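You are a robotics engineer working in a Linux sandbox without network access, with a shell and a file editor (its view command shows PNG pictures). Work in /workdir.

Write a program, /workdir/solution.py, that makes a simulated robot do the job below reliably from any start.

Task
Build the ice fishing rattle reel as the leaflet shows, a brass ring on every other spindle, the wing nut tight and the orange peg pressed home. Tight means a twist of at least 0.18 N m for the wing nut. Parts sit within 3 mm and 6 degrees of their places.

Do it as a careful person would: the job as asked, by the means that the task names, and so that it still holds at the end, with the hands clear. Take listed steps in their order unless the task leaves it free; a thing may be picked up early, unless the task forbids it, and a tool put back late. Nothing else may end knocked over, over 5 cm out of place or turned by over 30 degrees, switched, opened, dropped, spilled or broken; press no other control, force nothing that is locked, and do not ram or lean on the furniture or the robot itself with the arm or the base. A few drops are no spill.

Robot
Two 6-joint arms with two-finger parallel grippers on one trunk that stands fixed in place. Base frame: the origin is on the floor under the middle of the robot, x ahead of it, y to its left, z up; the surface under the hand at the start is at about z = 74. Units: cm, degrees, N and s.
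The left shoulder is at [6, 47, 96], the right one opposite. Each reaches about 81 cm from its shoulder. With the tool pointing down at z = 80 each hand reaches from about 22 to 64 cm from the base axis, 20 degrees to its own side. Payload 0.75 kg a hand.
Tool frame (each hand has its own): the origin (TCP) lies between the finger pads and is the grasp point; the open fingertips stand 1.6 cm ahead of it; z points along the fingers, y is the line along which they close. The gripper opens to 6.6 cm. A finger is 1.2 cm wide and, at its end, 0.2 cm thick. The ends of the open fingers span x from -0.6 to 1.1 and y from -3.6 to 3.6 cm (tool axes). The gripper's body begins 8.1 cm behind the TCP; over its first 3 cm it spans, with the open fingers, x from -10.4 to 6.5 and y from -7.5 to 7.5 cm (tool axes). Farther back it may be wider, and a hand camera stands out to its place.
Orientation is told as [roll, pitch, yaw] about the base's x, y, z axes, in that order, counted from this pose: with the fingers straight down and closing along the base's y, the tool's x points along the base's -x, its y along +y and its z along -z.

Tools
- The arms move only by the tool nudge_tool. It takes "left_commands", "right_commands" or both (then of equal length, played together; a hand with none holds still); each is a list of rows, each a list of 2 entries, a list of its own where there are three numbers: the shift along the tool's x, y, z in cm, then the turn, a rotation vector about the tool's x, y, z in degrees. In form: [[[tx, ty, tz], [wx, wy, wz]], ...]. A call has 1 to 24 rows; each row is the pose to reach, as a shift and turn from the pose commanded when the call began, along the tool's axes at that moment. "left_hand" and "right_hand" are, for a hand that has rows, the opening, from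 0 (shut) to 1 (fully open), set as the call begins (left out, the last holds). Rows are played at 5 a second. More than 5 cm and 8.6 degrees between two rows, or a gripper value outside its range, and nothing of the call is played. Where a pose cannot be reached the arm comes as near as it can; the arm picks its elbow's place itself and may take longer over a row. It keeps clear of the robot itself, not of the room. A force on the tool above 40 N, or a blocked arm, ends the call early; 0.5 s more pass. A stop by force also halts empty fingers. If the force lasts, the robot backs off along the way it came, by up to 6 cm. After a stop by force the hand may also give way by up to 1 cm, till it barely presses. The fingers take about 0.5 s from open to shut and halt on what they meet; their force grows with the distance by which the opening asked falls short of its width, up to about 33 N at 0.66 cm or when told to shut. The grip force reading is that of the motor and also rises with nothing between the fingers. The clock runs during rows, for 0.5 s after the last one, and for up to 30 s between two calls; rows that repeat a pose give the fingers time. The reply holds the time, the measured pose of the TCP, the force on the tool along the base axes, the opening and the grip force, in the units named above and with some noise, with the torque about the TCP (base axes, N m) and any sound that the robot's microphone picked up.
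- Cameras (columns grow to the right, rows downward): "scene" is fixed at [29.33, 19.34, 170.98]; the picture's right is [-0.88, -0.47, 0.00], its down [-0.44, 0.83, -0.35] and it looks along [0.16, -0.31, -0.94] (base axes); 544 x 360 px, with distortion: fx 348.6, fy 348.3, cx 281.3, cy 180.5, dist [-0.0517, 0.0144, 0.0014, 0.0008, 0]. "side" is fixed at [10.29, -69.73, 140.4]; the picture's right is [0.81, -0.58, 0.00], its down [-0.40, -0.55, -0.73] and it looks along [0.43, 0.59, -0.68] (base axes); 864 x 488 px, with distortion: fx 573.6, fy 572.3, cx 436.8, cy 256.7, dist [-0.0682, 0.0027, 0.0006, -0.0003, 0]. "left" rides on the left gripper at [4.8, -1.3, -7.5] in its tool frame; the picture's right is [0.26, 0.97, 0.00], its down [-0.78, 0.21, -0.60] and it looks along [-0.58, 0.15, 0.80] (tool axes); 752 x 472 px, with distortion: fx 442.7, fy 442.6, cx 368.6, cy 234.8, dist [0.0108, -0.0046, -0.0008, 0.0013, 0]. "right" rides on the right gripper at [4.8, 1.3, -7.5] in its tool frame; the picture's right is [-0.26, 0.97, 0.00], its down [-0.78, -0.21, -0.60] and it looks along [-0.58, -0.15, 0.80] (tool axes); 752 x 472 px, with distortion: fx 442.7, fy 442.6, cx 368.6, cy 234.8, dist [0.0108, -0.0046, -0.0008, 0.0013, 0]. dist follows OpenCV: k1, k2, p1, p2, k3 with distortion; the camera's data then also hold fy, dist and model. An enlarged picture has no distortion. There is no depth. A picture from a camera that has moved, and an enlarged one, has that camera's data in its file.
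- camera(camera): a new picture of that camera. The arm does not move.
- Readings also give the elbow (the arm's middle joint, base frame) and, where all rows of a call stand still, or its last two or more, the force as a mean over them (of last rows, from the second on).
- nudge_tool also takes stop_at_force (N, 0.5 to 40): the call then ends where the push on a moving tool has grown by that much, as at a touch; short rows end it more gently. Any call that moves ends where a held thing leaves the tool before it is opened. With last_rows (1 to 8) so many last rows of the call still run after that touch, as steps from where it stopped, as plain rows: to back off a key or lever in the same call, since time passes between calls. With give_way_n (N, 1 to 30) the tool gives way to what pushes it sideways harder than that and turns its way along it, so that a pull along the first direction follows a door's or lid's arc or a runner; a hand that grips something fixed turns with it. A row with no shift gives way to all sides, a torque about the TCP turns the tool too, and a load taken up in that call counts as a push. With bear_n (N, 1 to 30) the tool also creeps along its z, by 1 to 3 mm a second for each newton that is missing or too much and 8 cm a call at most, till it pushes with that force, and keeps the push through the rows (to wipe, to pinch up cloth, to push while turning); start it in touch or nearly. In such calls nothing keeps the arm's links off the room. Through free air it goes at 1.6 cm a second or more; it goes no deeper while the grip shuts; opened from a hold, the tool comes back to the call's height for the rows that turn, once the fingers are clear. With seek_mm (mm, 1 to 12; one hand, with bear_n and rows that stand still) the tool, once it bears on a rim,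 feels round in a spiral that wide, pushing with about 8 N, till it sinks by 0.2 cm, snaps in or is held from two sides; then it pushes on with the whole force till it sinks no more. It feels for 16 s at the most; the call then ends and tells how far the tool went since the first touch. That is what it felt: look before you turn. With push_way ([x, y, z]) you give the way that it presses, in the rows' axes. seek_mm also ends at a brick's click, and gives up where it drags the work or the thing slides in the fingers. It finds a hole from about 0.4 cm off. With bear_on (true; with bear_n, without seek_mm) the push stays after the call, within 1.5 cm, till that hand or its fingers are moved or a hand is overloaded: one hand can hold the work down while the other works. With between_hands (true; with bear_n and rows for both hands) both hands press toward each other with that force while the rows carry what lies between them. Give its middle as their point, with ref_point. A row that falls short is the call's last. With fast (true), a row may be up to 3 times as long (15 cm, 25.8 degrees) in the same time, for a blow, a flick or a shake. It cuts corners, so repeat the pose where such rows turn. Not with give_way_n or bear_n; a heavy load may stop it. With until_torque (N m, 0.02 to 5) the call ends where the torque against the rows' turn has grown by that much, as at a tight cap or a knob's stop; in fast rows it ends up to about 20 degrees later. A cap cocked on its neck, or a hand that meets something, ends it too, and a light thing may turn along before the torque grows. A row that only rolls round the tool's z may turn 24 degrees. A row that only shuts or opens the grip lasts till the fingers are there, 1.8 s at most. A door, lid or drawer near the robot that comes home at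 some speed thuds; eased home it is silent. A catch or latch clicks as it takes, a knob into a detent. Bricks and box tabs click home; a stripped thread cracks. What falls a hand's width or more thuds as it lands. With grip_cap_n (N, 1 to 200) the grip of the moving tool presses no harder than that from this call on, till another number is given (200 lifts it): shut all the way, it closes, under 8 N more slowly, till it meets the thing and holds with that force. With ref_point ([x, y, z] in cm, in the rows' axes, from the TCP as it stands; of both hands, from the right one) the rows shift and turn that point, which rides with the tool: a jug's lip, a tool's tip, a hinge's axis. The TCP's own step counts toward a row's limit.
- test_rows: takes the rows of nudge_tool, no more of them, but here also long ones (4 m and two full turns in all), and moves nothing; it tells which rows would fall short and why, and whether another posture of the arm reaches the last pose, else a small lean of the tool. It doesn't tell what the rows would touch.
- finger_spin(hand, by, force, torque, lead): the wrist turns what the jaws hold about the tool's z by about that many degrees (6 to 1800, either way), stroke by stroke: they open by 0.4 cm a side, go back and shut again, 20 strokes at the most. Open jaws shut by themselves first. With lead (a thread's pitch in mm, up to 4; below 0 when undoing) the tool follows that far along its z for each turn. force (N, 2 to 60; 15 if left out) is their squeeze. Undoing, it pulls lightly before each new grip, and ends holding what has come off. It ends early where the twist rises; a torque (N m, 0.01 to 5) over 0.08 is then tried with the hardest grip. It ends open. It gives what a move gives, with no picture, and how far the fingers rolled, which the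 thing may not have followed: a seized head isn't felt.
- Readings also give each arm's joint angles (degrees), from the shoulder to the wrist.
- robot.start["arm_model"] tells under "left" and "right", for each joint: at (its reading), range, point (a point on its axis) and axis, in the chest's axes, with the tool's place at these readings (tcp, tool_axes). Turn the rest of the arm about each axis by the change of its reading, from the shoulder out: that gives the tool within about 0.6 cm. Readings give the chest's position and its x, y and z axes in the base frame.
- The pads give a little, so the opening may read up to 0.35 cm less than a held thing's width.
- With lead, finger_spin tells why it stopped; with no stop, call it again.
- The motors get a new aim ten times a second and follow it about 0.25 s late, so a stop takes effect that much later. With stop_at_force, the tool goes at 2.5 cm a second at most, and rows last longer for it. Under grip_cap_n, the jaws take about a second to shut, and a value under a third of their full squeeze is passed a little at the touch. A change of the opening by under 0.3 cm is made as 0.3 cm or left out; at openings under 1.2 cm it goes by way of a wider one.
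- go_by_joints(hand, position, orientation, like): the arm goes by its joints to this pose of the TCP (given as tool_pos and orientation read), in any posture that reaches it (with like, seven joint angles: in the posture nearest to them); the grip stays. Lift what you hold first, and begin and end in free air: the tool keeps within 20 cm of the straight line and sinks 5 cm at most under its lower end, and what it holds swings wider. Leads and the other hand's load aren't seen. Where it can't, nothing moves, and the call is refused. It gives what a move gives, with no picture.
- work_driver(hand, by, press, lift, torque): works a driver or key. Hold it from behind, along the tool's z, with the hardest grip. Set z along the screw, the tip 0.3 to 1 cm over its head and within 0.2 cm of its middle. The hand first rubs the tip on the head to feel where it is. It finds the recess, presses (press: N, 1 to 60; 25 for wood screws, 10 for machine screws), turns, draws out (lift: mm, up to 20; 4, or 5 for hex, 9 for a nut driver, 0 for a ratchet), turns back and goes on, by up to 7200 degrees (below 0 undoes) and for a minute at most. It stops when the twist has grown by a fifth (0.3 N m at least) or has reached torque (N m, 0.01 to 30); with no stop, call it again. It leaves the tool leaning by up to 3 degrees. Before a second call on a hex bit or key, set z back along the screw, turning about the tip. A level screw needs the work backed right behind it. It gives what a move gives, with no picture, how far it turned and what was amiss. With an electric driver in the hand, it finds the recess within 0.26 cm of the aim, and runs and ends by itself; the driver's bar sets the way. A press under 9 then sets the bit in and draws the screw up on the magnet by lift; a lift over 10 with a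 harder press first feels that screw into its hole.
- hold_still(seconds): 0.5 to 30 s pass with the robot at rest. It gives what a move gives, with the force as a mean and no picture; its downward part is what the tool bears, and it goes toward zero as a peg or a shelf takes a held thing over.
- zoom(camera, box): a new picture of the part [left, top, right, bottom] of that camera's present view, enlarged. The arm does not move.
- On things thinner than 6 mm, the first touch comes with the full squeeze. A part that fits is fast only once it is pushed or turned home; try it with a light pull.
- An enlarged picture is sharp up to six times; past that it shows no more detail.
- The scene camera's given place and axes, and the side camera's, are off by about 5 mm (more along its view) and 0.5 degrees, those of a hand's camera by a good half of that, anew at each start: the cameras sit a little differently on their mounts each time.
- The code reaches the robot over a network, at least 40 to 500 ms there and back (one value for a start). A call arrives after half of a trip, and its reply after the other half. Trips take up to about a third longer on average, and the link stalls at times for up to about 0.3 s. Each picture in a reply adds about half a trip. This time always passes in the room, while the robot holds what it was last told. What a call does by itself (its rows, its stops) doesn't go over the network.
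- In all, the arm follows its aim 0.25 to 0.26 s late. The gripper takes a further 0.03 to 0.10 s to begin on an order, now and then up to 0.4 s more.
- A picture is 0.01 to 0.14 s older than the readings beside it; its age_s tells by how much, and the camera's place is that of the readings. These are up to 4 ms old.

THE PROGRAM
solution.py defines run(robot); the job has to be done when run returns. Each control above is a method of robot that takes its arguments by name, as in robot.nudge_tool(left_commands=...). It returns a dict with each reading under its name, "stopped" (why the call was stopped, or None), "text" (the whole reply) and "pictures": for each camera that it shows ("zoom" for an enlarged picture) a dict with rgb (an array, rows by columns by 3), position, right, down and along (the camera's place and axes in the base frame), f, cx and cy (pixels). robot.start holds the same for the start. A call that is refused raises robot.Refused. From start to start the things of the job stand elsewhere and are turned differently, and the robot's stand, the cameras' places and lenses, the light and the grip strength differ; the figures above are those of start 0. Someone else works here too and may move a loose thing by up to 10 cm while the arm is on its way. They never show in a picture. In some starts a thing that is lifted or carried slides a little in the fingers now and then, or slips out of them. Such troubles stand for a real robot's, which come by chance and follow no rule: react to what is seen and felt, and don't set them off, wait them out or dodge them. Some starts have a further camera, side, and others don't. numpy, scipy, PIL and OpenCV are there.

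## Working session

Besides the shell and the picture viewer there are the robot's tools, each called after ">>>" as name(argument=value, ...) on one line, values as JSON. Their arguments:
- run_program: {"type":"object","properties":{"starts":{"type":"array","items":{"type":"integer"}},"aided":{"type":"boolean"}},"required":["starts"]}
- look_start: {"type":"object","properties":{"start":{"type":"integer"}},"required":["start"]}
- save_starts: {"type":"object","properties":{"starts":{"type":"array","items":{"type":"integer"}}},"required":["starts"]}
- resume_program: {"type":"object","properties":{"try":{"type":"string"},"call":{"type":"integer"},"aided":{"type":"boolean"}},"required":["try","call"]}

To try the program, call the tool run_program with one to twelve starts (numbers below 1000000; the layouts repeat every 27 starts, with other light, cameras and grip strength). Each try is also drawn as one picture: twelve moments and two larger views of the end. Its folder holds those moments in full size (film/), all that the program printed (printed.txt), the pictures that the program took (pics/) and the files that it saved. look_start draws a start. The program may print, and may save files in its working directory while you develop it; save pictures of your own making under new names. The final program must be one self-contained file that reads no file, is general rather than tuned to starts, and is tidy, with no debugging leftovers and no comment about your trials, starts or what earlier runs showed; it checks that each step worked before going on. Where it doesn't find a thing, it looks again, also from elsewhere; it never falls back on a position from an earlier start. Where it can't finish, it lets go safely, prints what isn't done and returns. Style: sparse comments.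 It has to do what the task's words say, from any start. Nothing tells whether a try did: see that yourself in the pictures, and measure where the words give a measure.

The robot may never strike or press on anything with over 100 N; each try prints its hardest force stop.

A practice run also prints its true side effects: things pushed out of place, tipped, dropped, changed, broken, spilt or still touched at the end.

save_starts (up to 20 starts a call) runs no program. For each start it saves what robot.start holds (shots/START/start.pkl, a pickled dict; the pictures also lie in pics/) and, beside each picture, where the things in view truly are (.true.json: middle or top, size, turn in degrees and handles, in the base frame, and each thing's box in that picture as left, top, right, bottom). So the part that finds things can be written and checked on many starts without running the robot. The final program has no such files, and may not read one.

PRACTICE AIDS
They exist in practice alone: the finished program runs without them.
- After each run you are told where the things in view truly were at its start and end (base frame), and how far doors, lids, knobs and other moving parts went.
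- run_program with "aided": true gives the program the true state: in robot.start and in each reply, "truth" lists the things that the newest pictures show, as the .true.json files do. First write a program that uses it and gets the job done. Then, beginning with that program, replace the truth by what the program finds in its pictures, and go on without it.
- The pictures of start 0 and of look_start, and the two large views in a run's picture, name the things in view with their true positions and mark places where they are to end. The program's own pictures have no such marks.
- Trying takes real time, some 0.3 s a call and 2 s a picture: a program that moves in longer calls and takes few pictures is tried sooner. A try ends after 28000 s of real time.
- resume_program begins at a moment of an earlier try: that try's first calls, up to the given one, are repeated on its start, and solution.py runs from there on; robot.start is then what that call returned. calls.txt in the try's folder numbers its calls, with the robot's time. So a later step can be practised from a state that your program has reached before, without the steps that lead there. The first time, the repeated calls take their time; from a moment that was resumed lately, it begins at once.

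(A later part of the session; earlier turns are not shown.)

View /workdir/v/a.jpg

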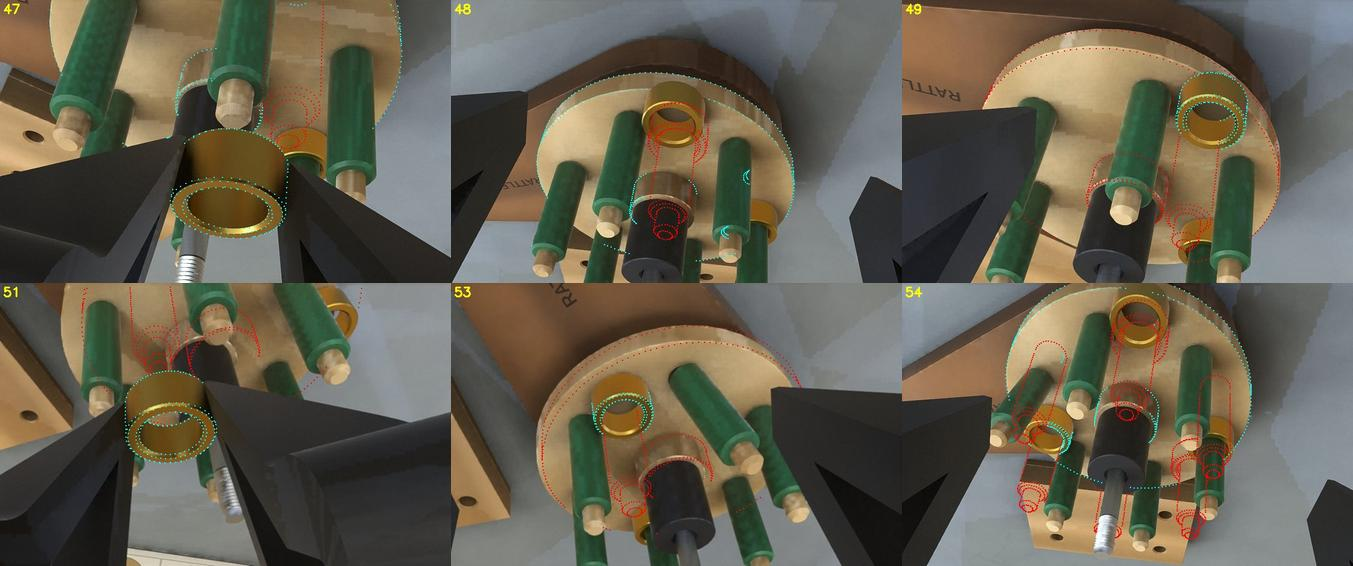

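```bash
cd /workdir; wc -l src/*; cat src/35_filter.py src/50_bench.py
```

```text
   123 src/10_geom.py
   155 src/20_models.py
    80 src/25_parts.py
   146 src/30_vision.py
   181 src/35_filter.py
   228 src/40_arm.py
    91 src/50_bench.py
   212 src/55_survey.py
   285 src/60_plan.py
   330 src/70_moves.py
   171 src/75_hunt.py
   541 src/80_job.py
    13 src/90_run.py
    93 src/kin0.py
   105 src/vis0.py
  2754 total
# ---------------------------------------------------------------- where things are

def spread(across, up, tilt, turn):
    return np.array([across, across, up, tilt * DEG, tilt * DEG, turn * DEG])


class Filter:
    """A Kalman filter over the errors of all frames: arms, cameras and things."""
    NOISE = np.diag(spread(.012, .012, .05, .05) ** 2)

    def __init__(self):
        self.x, self.P = np.zeros(0), np.zeros((0, 0))

    def add(self, count):
        self.x, self.P = np.pad(self.x, (0, count)), np.pad(self.P, (0, count))
        return np.arange(len(self.x) - count, len(self.x))

    def forget(self, slots):
        self.x[slots] = self.P[slots] = self.P[:, slots] = 0

    def loosen(self, slots, by):
        self.P[slots, slots] += np.square(by)

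    def predict(self, camera, thing):
        """The thing's pose from the camera, its Jacobian and its covariance."""
        T = inv(camera.at()) @ thing.at()
        H = np.zeros((6, len(self.x)))
        for i in set(camera.chain()) ^ set(thing.chain()):
            self.x[i] += 1e-5
            H[:, i] = offset(T, inv(camera.at()) @ thing.at()) / 1e-5
            self.x[i] -= 1e-5
        return T, H, H @ self.P @ H.T + self.NOISE

    def doubt(self, frame, thing):
        """How unsure it is where the thing stands across the frame's axis."""
        return np.sqrt(np.linalg.eigvalsh(self.predict(frame, thing)[2][:2, :2])[1])

    def update(self, camera, thing, seen, info):
        before = self.x.copy()
        for _ in range(2):
            T, H, S = self.predict(camera, thing)
            gain = self.P @ H.T @ np.linalg.inv(S)
            self.x = before + gain @ (offset(T, seen) + H @ (self.x - before))
        self.P = self.P - gain @ (S - np.linalg.inv(np.linalg.inv(S) + info)) @ gain.T


class Frame:
    """A pose on a parent frame, with an error in the filter."""

    def __init__(self, belief, parent, T, doubt):
        self.belief, self.slots = belief, belief.add(6)
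        self.put(parent, T, doubt)

    def put(self, parent, T, doubt, lie=np.eye(4)):
        self.parent, self.base, self.lie = parent, T, lie
        self.belief.forget(self.slots)
        self.loosen(doubt)

    def loosen(self, doubt):
        self.belief.loosen(self.slots, doubt)

    def local(self):
        x = self.belief.x[self.slots]
        return self.base @ pose(x[:3], expm([x[3], x[4], 0]) @ rz(x[5])) @ self.lie

    def at(self):
        return self.local() if self.parent is None else self.parent.at() @ self.local()

    def chain(self):
        return list(self.slots) + ([] if self.parent is None else self.parent.chain())


class Seat:
    """A fixed pose on a frame."""

    def __init__(self, parent, T):
        self.parent, self.T = parent, T

    def local(self):
        return self.T

    def at(self):
        return self.parent.at() @ self.T

    def place(self):
        return self.at()[:3, 3]

    def chain(self):
        return self.parent.chain()


class Thing(Frame):
    def __init__(self, belief, kind, parent=None):
        super().__init__(belief, parent, np.eye(4), np.zeros(6))
        self.kind, self.name, self.shape, self.period = kind, kind.name, kind.shape, kind.period
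        self.last = self.home = None
        self.mirages, self.plain = [], False

    def place(self):
        return self.at()[:3, 3]

    def lying(self):
        return self.lie[2, 2] < .5

    def raised(self):
        """Whether it rests on something other than the bench."""
        T = self.at() @ inv(self.lie)
        return T[2, 3] > TABLE + .9 or lean(T) > 12 * DEG

    def hide(self):
        self.put(None, np.eye(4), np.zeros(6))

    def lose(self):
        self.last = self.last if self.lost() else self.at()
        self.hide()

    def lost(self):
        return self.place()[2] < TABLE / 2

    def nearest_lie(self, T):
        """Tells a pose as a lie and, as level as it can be, the frame under it."""
        turns = [pose(R=rz(a)) for a in np.arange(0, 2 * np.pi, self.period or 3 * DEG)]
        ways = itertools.product(self.kind.lies, self.shape.flips, turns)
        return min(((lie, T @ flip @ turn @ inv(lie)) for lie, flip, turn in ways), key=lambda way: lean(way[1]))

    def slack(self):
        """How far the thing may have moved unnoticed: on the bench, on another thing or in the fingers."""
        turn = 10 if self.period or self.lying() else 0
        if self.parent is None:
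            return spread(.6, .25, 0 if self.shape is BASE else 2, turn)
        return spread(.05, .1, 1, turn) if isinstance(self.parent, Thing) else spread(.4, .4, 8, turn)

    def hosts(self):
        """The thing itself and all that it sits on."""
        return [self] + (self.parent.hosts() if isinstance(self.parent, Thing) else [])


def match(picture, camera, thing, shape, cover):
    """Looks for the shape where the filter allows the thing to be; gives a score and what the filter would take in."""
    belief, before = thing.belief, thing.belief.x
    T, H, S = belief.predict(camera, thing)
    middle = apply(T, shape.skin.mean(0))
    if middle[2] < 1:
        return 0., None
    view = turn_onto(middle, UP) @ T[:3, :3]
    *across, deep = np.sqrt(np.diag(view @ S[:3, :3] @ view.T))
    size, distance = np.ptp(shape.skin, axis=0).max() / 2, np.linalg.norm(middle)
    spin = np.r_[0, 0, 0, thing.lie[2, :3]]
    turn_doubt = min(2.5 * np.sqrt(spin @ S @ spin), np.pi if thing.lying() else thing.period / 2)
    turns = spaced(-turn_doubt, turn_doubt, .4 / size) if turn_doubt * size > .2 else [0.]
    scale_doubt = 2 * deep / distance
    scales = spaced(1 - scale_doubt, 1 + scale_doubt, .2 / size) if scale_doubt * size > .25 else [1.]
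    guesses = []
    for a in turns:
        belief.x = before + a * belief.P @ H.T @ spin / (spin @ S @ spin)
        G = inv(camera.at()) @ thing.at()
        guesses += [(belief.x, a * a / (spin @ S @ spin), shifted(G, (k - 1) * middle)) for k in scales]
    reach = (3.5 * max(across) + .15) * picture.f[0] / distance
    best = 0., None
    for k, start in picture.search(shape, [guess[2] for guess in guesses], cover, reach)[:4]:
        belief.x, odd, _ = guesses[k]
        T, _, S = belief.predict(camera, thing)
        seen, info, share = picture.fit(shape, start, T, S, cover)
        miss = offset(T, seen)
        odd += miss @ np.linalg.solve(S, miss)
        TRACE('cand', thing, picture, seen, cover, share, odd, miss)
        score = share - .005 * odd - .02 * max(odd - 16, 0)
        if score > best[0]:
            best = score, (belief.x, seen, info)
    belief.x = before
    return best


def sight(picture, camera, thing, cover, least=.5, shape=None, result=None):
    """Tells whether the thing is where the filter allows it to be; if so, the filter takes it in."""
    score, found = result or match(picture, camera, thing, shape or thing.shape, cover)
    TRACE('sight', thing, picture, camera, cover, score > least, found, shape or thing.shape)
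    if score > least:
        thing.belief.x, seen, info = found
        thing.belief.update(camera, thing, seen, info)
    return score > least
# ---------------------------------------------------------------- the bench and what is on it

class Bench:
    def __init__(self, robot):
        self.robot, self.belief = robot, Filter()
        self.arms, self.things = [], []
        self.arms += [Arm(robot, side, self.belief, self.arms) for side in ('left', 'right')]

    def add(self, name):
        self.things.append(Thing(self.belief, KINDS[name]))
        return self.things[-1]

    def cover(self, camera, but=None):
        """All that may hide a thing from a camera, in that camera's frame."""
        solids = [(t.shape, t.at()) for t in self.things if t is not but]
        solids += [(shape, arm.at() @ T) for arm in self.arms for shape, T in jaws(arm.width)]
        solids += [(shape, arm.at()) for arm in self.arms if arm.slots[0] not in camera.chain() for shape in HOUSING]
        back = inv(camera.at())
        return Group((PLATFORM, back), *[(shape, back @ T) for shape, T in solids])

    def find_fingers(self, arm, picture):
        """The fingers in the picture tell how the camera sits on the hand."""
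        tips = Thing(self.belief, Kind('fingers', Group(*jaws(arm.width, [FINGER]))), arm)
        return sight(picture, arm.camera, tips, Group(*[(s, inv(arm.camera.local()) @ T)
                                                       for s, T in jaws(arm.width, [KNUCKLE])]), .3)

    def snapshot(self, arm, things):
        """A picture of the hand's camera, enlarged as far as these things are sure to stay in it."""
        spots = []
        for thing in things:
            T, _, S = self.belief.predict(arm.camera, thing)
            P = apply(T, thing.shape.skin)
            swing = min(3 * np.sqrt(S[5, 5]), 1) * np.linalg.norm(thing.shape.skin[:, :2], axis=1, keepdims=True)
            room = (3 * np.sqrt(np.linalg.eigvalsh(S[:3, :3])[1]) + swing + .4) * arm.first.f[0] / P[:, 2:].clip(4)
            spots += [arm.first.pixel(P) - room, arm.first.pixel(P) + room]
        size = arm.first.size
        low, high = np.vstack(spots).min(0).clip(0, size), np.vstack(spots).max(0).clip(0, size)
        half = size * max(((high - low) / size).max(), .25) / 2
        if half[0] > .42 * size[0]:
            return arm.picture()
        middle = np.clip((low + high) / 2, half, size - half)
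        return arm.picture([int(v) for v in np.r_[middle - half, middle + half]])

    def see(self, arm, *things):
        return self.read(self.snapshot(arm, things), arm.camera, things)

    def shown(self, picture, camera, thing):
        """How much of a thing's outline is in sight; from 1 on it is enough to go by."""
        T = inv(camera.at()) @ thing.at()
        eye = inv(T)[:3, 3]
        full = (~thing.shape.hides(thing.shape.edges(eye)[0], eye)).sum()
        return len(picture.outline(thing.shape, T, self.cover(camera, thing))[0]) / np.clip(.2 * full, 20, 45)

    def twist(self, thing, doubt):
        """A thing may have turned under the parts that sit on it."""
        way = np.zeros(len(self.belief.x))
        way[[t.slots[5] for t in self.things if t.parent is thing]] = -doubt
        way[thing.slots[5]] = doubt
        self.belief.P += np.outer(way, way)

    def find(self, picture, camera, thing, movable):
        """Looks for a thing where it should be and, if it fits poorly there, where these things may have taken it."""
        cover, before = self.cover(camera, thing), self.belief.P.copy()
        result = match(picture, camera, thing, thing.shape, cover)
        if result[0] < .66 and movable is not None:
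            for host in movable:
                host.loosen(host.slack())
            if thing.shape is BASE:
                self.twist(thing, 15 * DEG)
            if sight(picture, camera, thing, cover, max(result[0] + .08, .55)):
                return True
            self.belief.P = before
        return sight(picture, camera, thing, cover, result=result)

    def read(self, picture, camera, things):
        """Finds these things in a picture, the one that shows most first; tells which were found."""
        found, pinned, shown = {}, [], {t: self.shown(picture, camera, t) for t in things}
        for thing in sorted(things, key=lambda t: shown[t] * len(t.shape.skin) ** .5, reverse=True):
            movable = [host for host in thing.hosts()[:1 if thing.name == 'spindle' else None] if host not in pinned]
            movable = movable if shown[thing] > 1.5 else None
            found[thing] = shown[thing] > 1 and self.find(picture, camera, thing, movable)
            pinned += thing.hosts() * bool(found[thing])
        return [found[t] for t in things]


def viewpoint(target, azimuth, tilt, distance, angle=23 * DEG):
    """The tool's pose at which its camera has the target at this distance, just beyond the fingertips."""
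    R = facing(azimuth, tilt)
    return pose(target - R @ [4.8 - distance * np.sin(angle), 0, distance * np.cos(angle) - 7.5], R)
```

```bash
cd /workdir; cat src/80_job.py
```

```text
# ---------------------------------------------------------------- the job

THREAD_START, NUT_SEAT, PITCH = 12.85, 12.1, .125
TIGHT, FIRM = .18, .35  # N m: the twist that is asked for, and the reading that is aimed at

# The leaflet's steps; the seats are on the reel arm or on its first disc, the cage.
Step = collections.namedtuple('Step', 'name on_cage seats entry drops')
STEPS = [Step('spacer', False, [at_height(2)], 11, [0, 1, 2, 3]),
         Step('disc', False, [at_height(3.2)], 9.8, [.1, .6, 1.2]),
         Step('sleeve', False, [at_height(5.6)], 7.4, [.1, 1, 2]),
         Step('spindle', True, [pose(hole + .1 * UP) for hole in HOLES], .9, [0]),
         Step('ring', True, [pose(hole + UP) for hole in HOLES[::2]], 4.6, [.3, 1, 2, 3]),
         Step('disc', True, [at_height(5.6)], 4.2, [0]),
         Step('washer', False, [at_height(11.2)], 1.8, [.7]),
         Step('collar', False, [at_height(11.6)], 1.4, [.7]),
         Step('wing nut', False, [at_height(THREAD_START)], .15, [0]),
         Step('peg', False, [pose((TAIL, 0, .6))], 1.4, [0])]


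class Slot:
    def __init__(self, step, T):
        self.step, self.name, self.T, self.part = step, step.name, T, None


class Keeper(Hunter):
    """Keeps track of what is on the reel, and of the room around it."""

    def __init__(self, robot):
        super().__init__(robot)
        self.slots = [Slot(step, T) for step in STEPS for T in step.seats]
        self.suspect = None
        self.surveyed = self.calibrated = self.settled = self.audited = False

    def fitted(self, *names):
        return [slot.part for slot in self.slots if slot.part and (slot.name in names or not names)]

    def spare(self):
        """The parts that are in sight and not fitted."""
        return [t for t in self.things if t not in self.fitted() + self.holders and not t.lost()]

    def open_slots(self):
        """Those of the first step that is not done."""
        empty = [slot for slot in self.slots if not slot.part]
        return [slot for slot in empty if slot.step is empty[0].step]

    def seat(self, slot):
        return Seat(self.cage if slot.step.on_cage else self.base, slot.T)

    def seated(self, part, slot):
        T = inv(self.seat(slot).at()) @ part.at()
        return np.linalg.norm(T[:2, 3]) < .35 and T[2, 3] < (1.25 if part.name == 'peg' else .22) and lean(T) < 5 * DEG

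    def fill(self, slot, part):
        slot.part = part
        self.cage = self.cage or (part if part.name == 'disc' else None)

    def vacate(self, part):
        for slot in self.slots:
            slot.part = None if slot.part is part else slot.part

    def seats_for(self, part):
        """The free seats on which a lost part may be."""
        seats = [self.seat(slot) for slot in self.open_slots() if slot.name == part.name]
        if part.name == 'ring' and self.cage:
            seats = [Seat(self.cage, pose(hole + UP)) for hole in HOLES]
        if part.name == 'wing nut' and seats:
            seats += [Seat(self.base, at_height(NUT_SEAT + z)) for z in (.4, 0)]
        seats += [part.home] * bool(part.home)
        if part.name == 'spindle':
            leans = [pose(R=expm(a * DEG * heading(k * 2 * np.pi / n)))
                     for a, n in ((9, 6), (17, 12)) for k in range(n)]
            seats += [Seat(seat.parent, seat.T @ at_height(.5) @ T @ at_height(-.4)) for seat in seats for T in leans]
        taken = [t.place() for t in self.parts[part.name]]
        return [seat for seat in seats if np.linalg.norm(seat.place() - taken, axis=1).min() > 1]

    def survey(self):
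        """Empties the hand and finds out where everything is."""
        self.let_go()
        self.use(None)
        before = {t: t.at() for t in self.things}
        overview = self.overview()
        doubtful = self.take_stock(*overview)
        suspect = self.suspect
        if suspect and suspect not in doubtful and np.linalg.norm(suspect.place() - before[suspect][:3, 3]) < 1:
            doubtful.append(suspect)
        refuted = self.spot(*overview, self.things)
        for thing in doubtful:
            if not thing.lost() and not self.verify(thing) and not self.may_be_hidden(thing):
                thing.lose()
                self.vacate(thing)
                refuted.append(thing)
        for _ in range(2):
            refuted = refuted and self.spot(*overview, refuted)
        self.comb(self.holders)
        if self.base.lost():
            raise Trouble('the reel arm is not to be seen')
        if np.abs(offset(before[self.base], self.base.at()) * [1, 1, 0, 0, 0, 10]).max() > 1.5:
            self.settled = False
        if self.cage:
            self.cage.loosen(spread(0, 0, .1, 6))
        for part in self.loose():
            if part.lost() and part.last is not None and part not in self.holders:
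                self.hunt(part, self.seats_for(part))
        self.comb(self.things)
        for part, slot in itertools.product(self.spare(), self.open_slots()):
            if part.name == slot.name and self.base in part.hosts() and self.seated(part, slot):
                self.fill(slot, part)
        self.surveyed, self.audited, self.suspect = True, False, None

    def may_be_hidden(self, thing):
        """A fallen disc may lie on a holder."""
        return thing in self.holders and any(t.lost() or t in self.spare() and t.raised() for t in self.parts['disc'])

    def calibrate(self):
        """Each arm looks at the reel arm from two sides, which tells how its joints err."""
        for arm in sorted(self.arms, key=lambda arm: arm is self.nearest_arm(self.base.place())):
            for turn, tilt in ((.8, 0), (-.8, 25)):
                if not self.inspect(arm, apply(self.base.at(), [4, 0, 4]), 28, [self.base], turn, tilt * DEG)[0]:
                    raise Trouble('the reel arm is not where it was', self.base)
        self.calibrated = True

    def audit(self):
        """Makes sure, while the cage is open, that every spindle and ring is still in its place."""
        slots = [slot for slot in self.slots if slot.part and slot.name in ('spindle', 'ring')]
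        doubts = dict.fromkeys(slots if len(self.fitted('disc')) == 1 else [], 0)
        arm = self.nearest_arm(self.base.place())
        for turn, tilt in ((0, 15), (1.1, 20), (-1.1, 20), (0, -10)):
            if not doubts:
                break
            for slot in doubts:
                slot.part.loosen(spread(.02, .08, 1.5, 0))
            things = [self.cage] + [slot.part for slot in doubts]
            found = self.inspect(arm, self.cage.place() + 3 * UP, 24, things, turn, tilt * DEG)
            for slot, seen in zip(list(doubts), found[1:]):
                doubts[slot] += seen or self.shown(arm.first, arm.camera, slot.part) > 1.5
                if seen and self.seated(slot.part, slot):
                    del doubts[slot]
            TRACE('note', '  audit', [(s.name, n) for s, n in doubts.items()], level=1)
        for slot, count in doubts.items():
            if count > 1:
                part, slot.part = slot.part, None
                if self.seated(part, slot):
                    part.lose()
                raise Trouble(f'a {part.name} has left its place')
        self.audited = True

    def strays(self):
        """Loose parts that have come to rest on the reel."""
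        return [t for t in self.spare() if t.parent is None and t.raised()
                and gap_to(t, self.whole(self.base), self.base.at()) < .8]

    def clear(self):
        """Takes a fallen part off the reel, and before it any spindle that keeps the fingers from it."""
        stray = max(self.strays(), key=lambda t: t.place()[2] + 9 * (t.name == 'disc'))
        near = sorted(self.fitted('spindle'), key=lambda t: gap_to(t, stray.shape, stray.at()))
        self.audited = False
        for part in [stray] + near[:3 * (len(self.fitted('disc')) == 1)]:
            try:
                if self.shift(part, self.base.at()):
                    return
            finally:
                if self.base not in part.hosts():
                    self.vacate(part)
        raise Trouble(f'the fallen {stray.name} cannot be reached', stray)

    def outlook(self, part, site):
        """Gives the cost of using a part from where a double of it lies, once the reel stands at the site."""
        scene = dict(but=[part, self.base, *self.fitted()], more=[(FINISHED, site)])
        if part.name == 'peg':
            return prospects(self, part, Target(site @ STEPS[-1].seats[0], entry=STEPS[-1].entry), **scene)
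        return functools.partial(easiest_pick, self, **scene)

    def choose_site(self):
        """Where to build the reel: what cannot be moved stays within reach, and an arm can bring the peg."""
        spare, peg = [t for t in self.spare() if self.base not in t.hosts()], self.parts['peg'][0]
        stuck = functools.cache(lambda t: t.parent is not None or easiest_pick(self, t, spare) == np.inf)
        movable = [t for t in spare if not stuck(t)]
        but = [self.base, *self.fitted(), *spare]
        ease = functools.cache(lambda t, *arms: easiest_pick(self, t, but, arms=arms or None))
        best, tried = (np.inf, self.base.at()), []
        for cost, site in sites(self):
            if cost + 1 > best[0] or len(tried) > 80:
                break
            if any(np.linalg.norm(offset(site, other) * [1, 1, 0, 0, 0, 9]) < 2 for other in tried):
                continue
            tried.append(site)
            more = [(FINISHED, site)]
            if peg in spare:
                puts = easiest_puts(self, peg, Target(site @ STEPS[-1].seats[0], entry=STEPS[-1].entry), but, more)
                cost += min(put + min(ease(peg, arm) / 2, DETOUR) for arm, put in puts.items())
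            for t in spare:
                if cost < best[0] and stuck(t) and ease(t) < np.inf and gaps(t.place(), FINISHED, site) < 16:
                    cost += .8 * over(easiest_pick(self, t, but, more), ease(t))
            target = Target(site, period=2 * np.pi)
            if cost < best[0] and (self.stands_at(site) or plan(self, self.base, target, movable).arm):
                best = cost, site
        TRACE('note', 'SITE', best[1][:2, 3], round(yaw_of(best[1]) / DEG), 'from', self.base.place()[:2], round(yaw_of(self.base.at()) / DEG), 'cost %.1f' % best[0], 'tried', len(tried))
        return best[1], movable

    def stands_at(self, site):
        return np.abs(offset(site, self.base.at())).max() < .05

    def settle_reel(self):
        site, movable = self.choose_site()
        stays = self.stands_at(site)
        for part in movable:
            gap = gap_to(part, FINISHED, site)
            if gap < 12:
                outlook, bearable = self.outlook(part, site), 3 + DETOUR * (part.name == 'peg')
                if gap < 1.2 and not stays or outlook(part) > easiest_pick(self, part) + bearable:
                    self.shift(part, site, lambda double: min(outlook(double), 30))
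        if not stays:
            way = plan(self, self.base, Target(site, period=2 * np.pi))
            others = [apply(t.at(), t.shape.skin) for t in self.things if self.base not in t.hosts()]
            if not way.arm or gaps(np.vstack(others), BOARD, site).min() < .6:
                raise Trouble('the reel arm cannot be moved')
            self.carry_reel(site, way)
            self.jostle()
            if not self.verify(self.base):
                raise Trouble('the reel arm is not where it was put', self.base)
        self.settled, self.audited = True, False


class Builder(Keeper):
    def __init__(self, robot):
        super().__init__(robot)
        self.tight = self.home = False

    def next_task(self):
        for due, task in ((not self.surveyed, self.survey), (not self.calibrated, self.calibrate),
                          (self.strays(), self.clear), (self.wedged(), self.straighten),
                          (not self.settled and not self.tight, self.settle_reel), (not self.audited, self.audit),
                          (self.fitted('wing nut') and not self.tight, self.screw_down),
                          (self.open_slots(), self.mount), (not self.home, self.push_home)):
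            if due:
                return task

    def undone(self):
        left = collections.Counter(slot.name for slot in self.slots if not slot.part)
        return ([f'{name} ({count} to fit)' for name, count in left.items()]
                + ['tightening the wing nut'] * (not self.tight) + ['pressing the peg home'] * (not self.home))

    def build(self):
        for arm in self.arms:
            self.find_fingers(arm, arm.first)
            self.park(arm)
        self.work()

    def work(self):
        best, patience = -1, 0
        while task := self.next_task():
            if len(self.fitted()) + self.tight > best:
                best, patience = len(self.fitted()) + self.tight, 30
            if patience <= 0:
                raise Trouble('too many attempts have failed')
            patience -= 1
            try:
                TRACE('check', self, task)
                task()
            except Trouble as trouble:
                print(f'{trouble}; looking again')
                self.surveyed, self.suspect = False, trouble.suspect or self.suspect
                for arm in self.arms:
                    self.belief.loosen(arm.slots, arm.DOUBT * .1)
        self.use(None)

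    def marks(self, slot):
        """The things by which a seat is found."""
        discs, spindles, place = self.fitted('disc'), self.fitted('spindle'), self.seat(slot).place()
        return {'ring': discs + [t for t in spindles if np.linalg.norm((t.place() - place)[:2]) < 1],
                'disc': discs + [self.base] + spindles, 'peg': [self.base]}.get(slot.name, discs[-1:] + [self.base])

    def choose(self):
        """The plan, the part, its slot and the target to go on with."""
        slots = self.open_slots()
        step, parts = slots[0].step, [t for t in self.spare() if t.name == slots[0].name]
        if not parts:
            raise Trouble(f'no {step.name} is to be seen')
        arm = self.nearest_arm(parts[0].place())
        axle = self.base.place()
        parts.sort(key=lambda t: np.linalg.norm(t.place() - (arm.shoulder if t.parent is self.rack else axle)))
        slots.sort(key=lambda slot: -np.linalg.norm(self.seat(slot).place() - arm.shoulder))
        ways = [(part, part.lie @ flip, slot) for part in parts[:3] for slot in slots[:2]
                for flip in part.shape.flips[:1 + part.lying()]]
        best = None
        for part, part.lie, slot in ways:
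            target = Target(self.seat(slot).at(), STANDING, part.period if step.on_cage else 0, step.entry, step.drops)
            way = plan(self, part, target)
            if not best or way.cost < best[0].cost:
                best = way, part, slot, target, part.lie
                TRACE('keep')
            if way.cost < 3:
                break
        TRACE('kept')
        way, part, slot, target, part.lie = best
        return way, part, slot, target

    def mount(self):
        """Puts the next part on."""
        way, part, slot, target = self.choose()
        if way.cost > DETOUR and self.shift(part, self.base.at(), prospects(self, part, target), way.cost - 2):
            return
        if not way.arm:
            self.settled = False
            raise Trouble(f'there is no way to put the {part.name} on', part)
        arm, step, marks = way.arm, slot.step, self.marks(slot)
        seat = Seat(self.seat(slot).parent, slot.T @ pose(R=rz(way.turn)))
        TRACE('note', 'MOUNT', LOG['plan'], level=1)
        self.use(arm)
        shoulder = arm.shoulder * [1, -1, 1]
        if part.name == 'disc' and np.linalg.norm(part.place() - shoulder) > np.linalg.norm(seat.place() - shoulder):
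            self.post(seat.place() + step.entry * UP)
        self.pick(part, way)
        if part.name == 'wing nut':
            self.start_nut(arm, seat, marks)
        else:
            self.enter(arm, seat, step.entry, min(step.entry - way.drop + .05, .85), marks)
        if part.name == 'peg':
            self.press(arm, 14)
        elif step.entry - way.drop > 1:
            self.slide_down(arm, seat, step, way.drop)
        self.leave(arm, slot, seat)

    def wedged(self):
        """Spindles that stand askew in a hole of the cage, each with that hole's slot."""
        return [(part, slot) for part in self.spare() for slot in self.open_slots()
                if part.name == slot.name == 'spindle' and part.parent is self.cage
                and np.linalg.norm(part.place() - self.seat(slot).place()) < .8]

    def straighten(self):
        """Stands a wedged spindle up and lowers it; pulled at, it would take the disc along."""
        part, slot = self.wedged()[0]
        seat = Seat(self.cage, slot.T @ pose(R=rz(yaw_of(part.local()))))
        way, height = plan(self, part, Target(seat.at(), period=2 * np.pi)), offset(seat.at(), part.at())[2]
        if not way.arm:
            raise Trouble('the wedged spindle cannot be reached', part)
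        self.pick(part, way, lift=0)
        self.lower(way.arm, seat, height, .3, free=False)
        self.lower(way.arm, seat, -.05, .3, free=False)
        self.leave(way.arm, slot, seat)

    def leave(self, arm, slot, seat):
        """Lets the held part go on its seat, and sees that it is down."""
        part = arm.load
        self.release(arm, seat.parent, seat.T, spread(.04, .3, 1.5, 3 if part.period else 0))
        self.jostle()
        self.dismiss()
        height = self.confirm(arm, part, slot)
        self.fill(slot, part)
        self.home = part.name == 'peg' and arm.snapped and height < .25
        self.audited = all(slot.name != 'disc' for slot in self.open_slots())

    def slide_down(self, arm, seat, step, height):
        """Lowers a part that has entered; the second disc is rocked if it does not take the spindles at once."""
        if step.entry - height > 2.5:
            self.lower(arm, seat, height + 1.4, .8, free=False)
        for turn in (0, 4, -4, 0):
            short = self.lower(arm, Seat(seat, pose(R=rz(turn * DEG))), height, .4, free=False)[2]
            if short < .4 or not (step.name == 'disc' and step.on_cage):
                return
        raise Trouble('the disc does not go onto the spindles')

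    def confirm(self, arm, part, slot):
        """Sees that the part is down on its seat, and gives how high over it."""
        seat, seen = self.seat(slot), False
        for turn, tilt in ((0, 20), (.9, 30), (-.9, 30)):
            if self.inspect(arm, seat.place() + UP, 20, [part, *self.marks(slot)], turn, tilt * DEG)[0]:
                height = offset(seat.at(), part.at())[2]
                TRACE('note', '  seated', part.name, offset(seat.at(), part.at())[:3], round(lean(inv(seat.at()) @ part.at()) / DEG, 1), level=1)
                seen = height > -.25
                if seen and self.seated(part, slot):
                    return height
                part.loosen(spread(.03, .2, 1.5, 0))
        if not seen:
            part.lose()
            self.vacate(part)
        raise Trouble(f'the {part.name} is not down on its seat', part)

    def start_nut(self, arm, seat, marks):
        """Sets the nut on the axle's tip so lightly that the thread takes it."""
        correction = np.zeros(3)
        for _ in range(5):
            self.hover(arm, seat, .15, marks)
            bias = self.line_up(arm, seat, .7)
            self.lower(arm, seat, -.2, .3, bias + correction, free=False)
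            self.jostle()
            self.look_in_hand(arm, marks)
            miss = arm.load.place() - seat.place()
            TRACE('note', '  nut start', miss, level=1)
            if miss[2] < .15 and np.linalg.norm(miss[:2]) < (.17 if miss[2] < .04 else .1):
                seat.T = upright(0, 0, THREAD_START, yaw_of(inv(self.base.at()) @ arm.load.at()))
                return
            correction -= .6 * miss.clip(-.2, .2)
            self.lower(arm, seat, 1.6, .5, free=False)
        raise Trouble('the wing nut did not take the thread')

    def press(self, arm, most):
        """Pushes down, harder and harder, till something snaps home."""
        arm.snapped, q = False, arm.aimed()
        for force in np.arange(3, most + 1, 1.5):
            stopped = arm.play([q + arm.springs(-force * UP)] * 3)
            TRACE('note', '  press', force, arm.reply[arm.side + '_wrist_force'][2], arm.snapped, level=1)
            if stopped or arm.snapped:
                break
        if not stopped:
            arm.play([q + arm.springs(-force / 2 * UP)] * 2)

    def push_home(self):
        """Presses on the peg's head with the shut fingers."""
        slot = self.slots[-1]
        peg, head = slot.part, apply(slot.part.at(), PEG.high * UP)
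        arm = self.nearest_arm(head)
        around, radial = Obstacles(self, head, [peg]), bearing(head - arm.shoulder)
        attitudes = [(facing(radial + a, t), abs(np.sin(t))) for t in TILTS for a in np.arange(-6, 7) * SPIN]
        pushes = [pose(head + .5 * slant * UP - R @ FINGERTIP, R) for R, slant in attitudes]
        best = min(pushes, key=lambda T: strain(arm, T, aloft(T)) + around.cost(T, 0) + 9 * (1 + T[2, 2]))
        push = inv(peg.at()) @ best
        self.use(arm)
        self.travel(arm, backed(peg.at() @ push, 5), opening=FULL_OPENING / 2)
        if not self.see(arm, peg, self.base)[0]:
            raise Trouble('the peg is not where it was', peg)
        T = peg.at() @ push
        arm.glide(shifted(T, 1.2 * UP), .8, opening=0)
        arm.glide(shifted(T, -.2 * UP), .4, free=False)
        self.press(arm, 30)
        arm.glide(shifted(T, 3 * UP), .8, free=False)
        peg.loosen(spread(.02, .4, 1, 0))
        self.jostle()
        self.home = self.confirm(arm, peg, slot) < .25

    def watch_nut(self, arm, nut):
        """Gives the nut's height on the axle."""
        disc = self.fitted('disc')[-1]
        self.base.loosen(spread(.25, 0, 0, 2))
        self.cage.loosen(spread(0, 0, .1, 10))
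        nut.loosen(spread(.02, .12, 1, 10))
        if not (np.linalg.norm(arm.tip() - nut.place()) < 3 and all(self.see(arm, nut, disc))):
            if not any(all(self.inspect(arm, nut.place(), 18, [nut, disc], turn)) for turn in (0, .9)):
                nut.loosen(spread(0, .2, 0, 60))
                raise Trouble('the wing nut is not where it was', nut)
        TRACE('note', '  nut at', nut.local()[:3, 3], 'base', self.base.place()[:2], level=1)
        return nut.local()[2, 3]

    def grip_nut(self, arm, nut, bias, force, ahead=0.):
        """Takes the nut from above between its wings and leans on it, so that the reel cannot turn along."""
        goal = apply(self.base.at(), (nut.local()[2, 3] + .58) * UP)
        for _ in range(5):
            q = arm.joints(pose(goal + bias + 1.6 * UP, facing(yaw_of(nut.at()) - ahead, 0)))
            q[5] = wrap(q[5] + 75 * DEG, np.pi) - 75 * DEG
            above = shifted(arm.at(q), UP)
            if np.linalg.norm(arm.tip() - goal) > 2.5:
                self.travel(arm, shifted(above, 2 * UP), opening=5.6)
            high = arm.joints(above)
            arm.follow([np.r_[high[:5], arm.q[5]], high] + arm.line(above, arm.at(q), .4), opening=5.6)
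            miss = apply(arm.at(), 1.6 * UP) - goal
            bias -= .5 * miss
            TRACE('note', '    land', miss, level=1.2)
            if abs(miss[2]) < .17 and np.linalg.norm(miss[:2]) < .3:
                break
        q, push = arm.aimed(), arm.springs(-force * UP)
        arm.play([q] * 4 + [q + push / 2, q + push], 0)
        if not 1.25 < arm.width < 1.95:
            nut.loosen(spread(0, .2, 0, 60))
            raise Trouble('the fingers did not close on the wing nut', nut)
        return push

    def end_stroke(self, arm, nut, push, turn, doubt):
        """Takes the weight off the nut, which has gone on by about this turn."""
        height = max(NUT_SEAT, nut.local()[2, 3] - PITCH * turn / (2 * np.pi))
        nut.put(self.base, upright(0, 0, height, yaw_of(nut.local()) - turn), spread(.02, .1, 1, doubt))
        if arm.aim is not None:
            arm.play([arm.aimed() - push / 2, arm.aimed() - push])

    def run_down(self, arm, nut, bias):
        """Turns the nut in long strokes till, near its seat, it goes hard or sinks no more."""
        hard, height = False, np.inf
        for stroke in range(30):
            if stroke % 3 == 0 or hard:
                arm.grip(5.6, rows=2)
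                before, height = height, self.watch_nut(arm, nut)
                if height < NUT_SEAT + .25 and (hard or height > before - .08):
                    return
            push, start = self.grip_nut(arm, nut, bias, 8), arm.q[5]
            hard = bool(arm.roll(100 * DEG - start, 12 * DEG, until_torque=.14))
            TRACE('note', '  stroke', stroke, round((arm.q[5] - start) / DEG), arm.width, 'z %.2f' % arm.tip()[2], hard, level=1.2)
            self.end_stroke(arm, nut, push, arm.q[5] - start - 10 * DEG * hard, 20 if hard else 6)
        raise Trouble('the wing nut does not run down')

    def tighten(self, arm, nut, bias, force):
        """One short stroke in small steps; gives the twist that the wrist read at its end.

        The push grows with the twist, since fingers that do not yet bear on the wings slide down under it.
        The stroke ends before they sink onto the collar, as their push there would ease the nut.
        """
        push, start, twists = self.grip_nut(arm, nut, bias, force / 2, 22 * DEG), arm.q[5], [0., 0.]
        floor = apply(self.base.at(), (NUT_SEAT + .08) * UP)[2]
        for _ in range(10):
            more = arm.springs(-force * np.clip(max(twists) / .22, .5, 1) * UP) - push
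            push = push + more
            if arm.roll((5 if twists[-1] < .26 else 3) * DEG, 2.5 * DEG, more):
                break
            twists.append(arm.reply[arm.side + '_ft_torque'][2])
            TRACE('note', '    turn %.0f z %.2f w %.2f' % ((arm.q[5] - start) / DEG, arm.tip()[2] - floor, arm.width), twists[-1], level=1.2)
            if min(twists[-2:]) > FIRM or twists[-1] > FIRM + .15 or arm.tip()[2] < floor:
                break
        turn = arm.q[5] - start
        arm.roll(-2 * DEG, 2 * DEG)
        self.end_stroke(arm, nut, push, turn - 8 * DEG, 12)
        arm.grip(5.6, rows=2)
        return max(min(twists[-2:]), twists[-1] - .15)

    def screw_down(self):
        nut = self.fitted('wing nut')[0]
        arm, bias, force = self.nearest_arm(nut.place()), np.zeros(3), 11
        if np.linalg.norm((nut.place() - arm.shoulder)[:2]) > 57.5:
            raise Trouble('the reel stands too far away for turning the nut')
        self.use(arm)
        self.run_down(arm, nut, bias)
        for _ in range(12):
            before = yaw_of(self.cage.at())
            twist = self.tighten(arm, nut, bias, force)
            down = self.watch_nut(arm, nut) < NUT_SEAT + .2
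            dragged = wrap(before - yaw_of(self.cage.at())) > 7 * DEG
            TRACE('note', '  tight?', 'twist %.2f' % twist, 'cage', round(wrap(before - yaw_of(self.cage.at())) / DEG), 'nut', round(yaw_of(inv(self.cage.at()) @ nut.at()) / DEG), 'force', force, level=1)
            if down and twist > (TIGHT + .1 if dragged else FIRM):
                self.tight = True
                return self.find_tail()
            force = min(force + 3 * dragged, 17)
        raise Trouble('the wing nut did not come tight')

    def find_tail(self):
        """The reel may have turned along with the nut."""
        for thing in (self.base, self.cage, *self.fitted('wing nut')):
            thing.loosen(spread(0, 0, 0, 20))
        for turn in (.6, -.6):
            tail = apply(self.base.at(), [11, 0, 2])
            if not self.inspect(self.nearest_arm(tail), tail, 28, [self.base], turn, 0)[0]:
                raise Trouble('the reel has turned', self.base)
            TRACE('note', '  tail', round(yaw_of(self.base.at()) / DEG, 1), round(self.belief.P[self.base.slots[5], self.base.slots[5]] ** .5 / DEG, 2), level=1)
```

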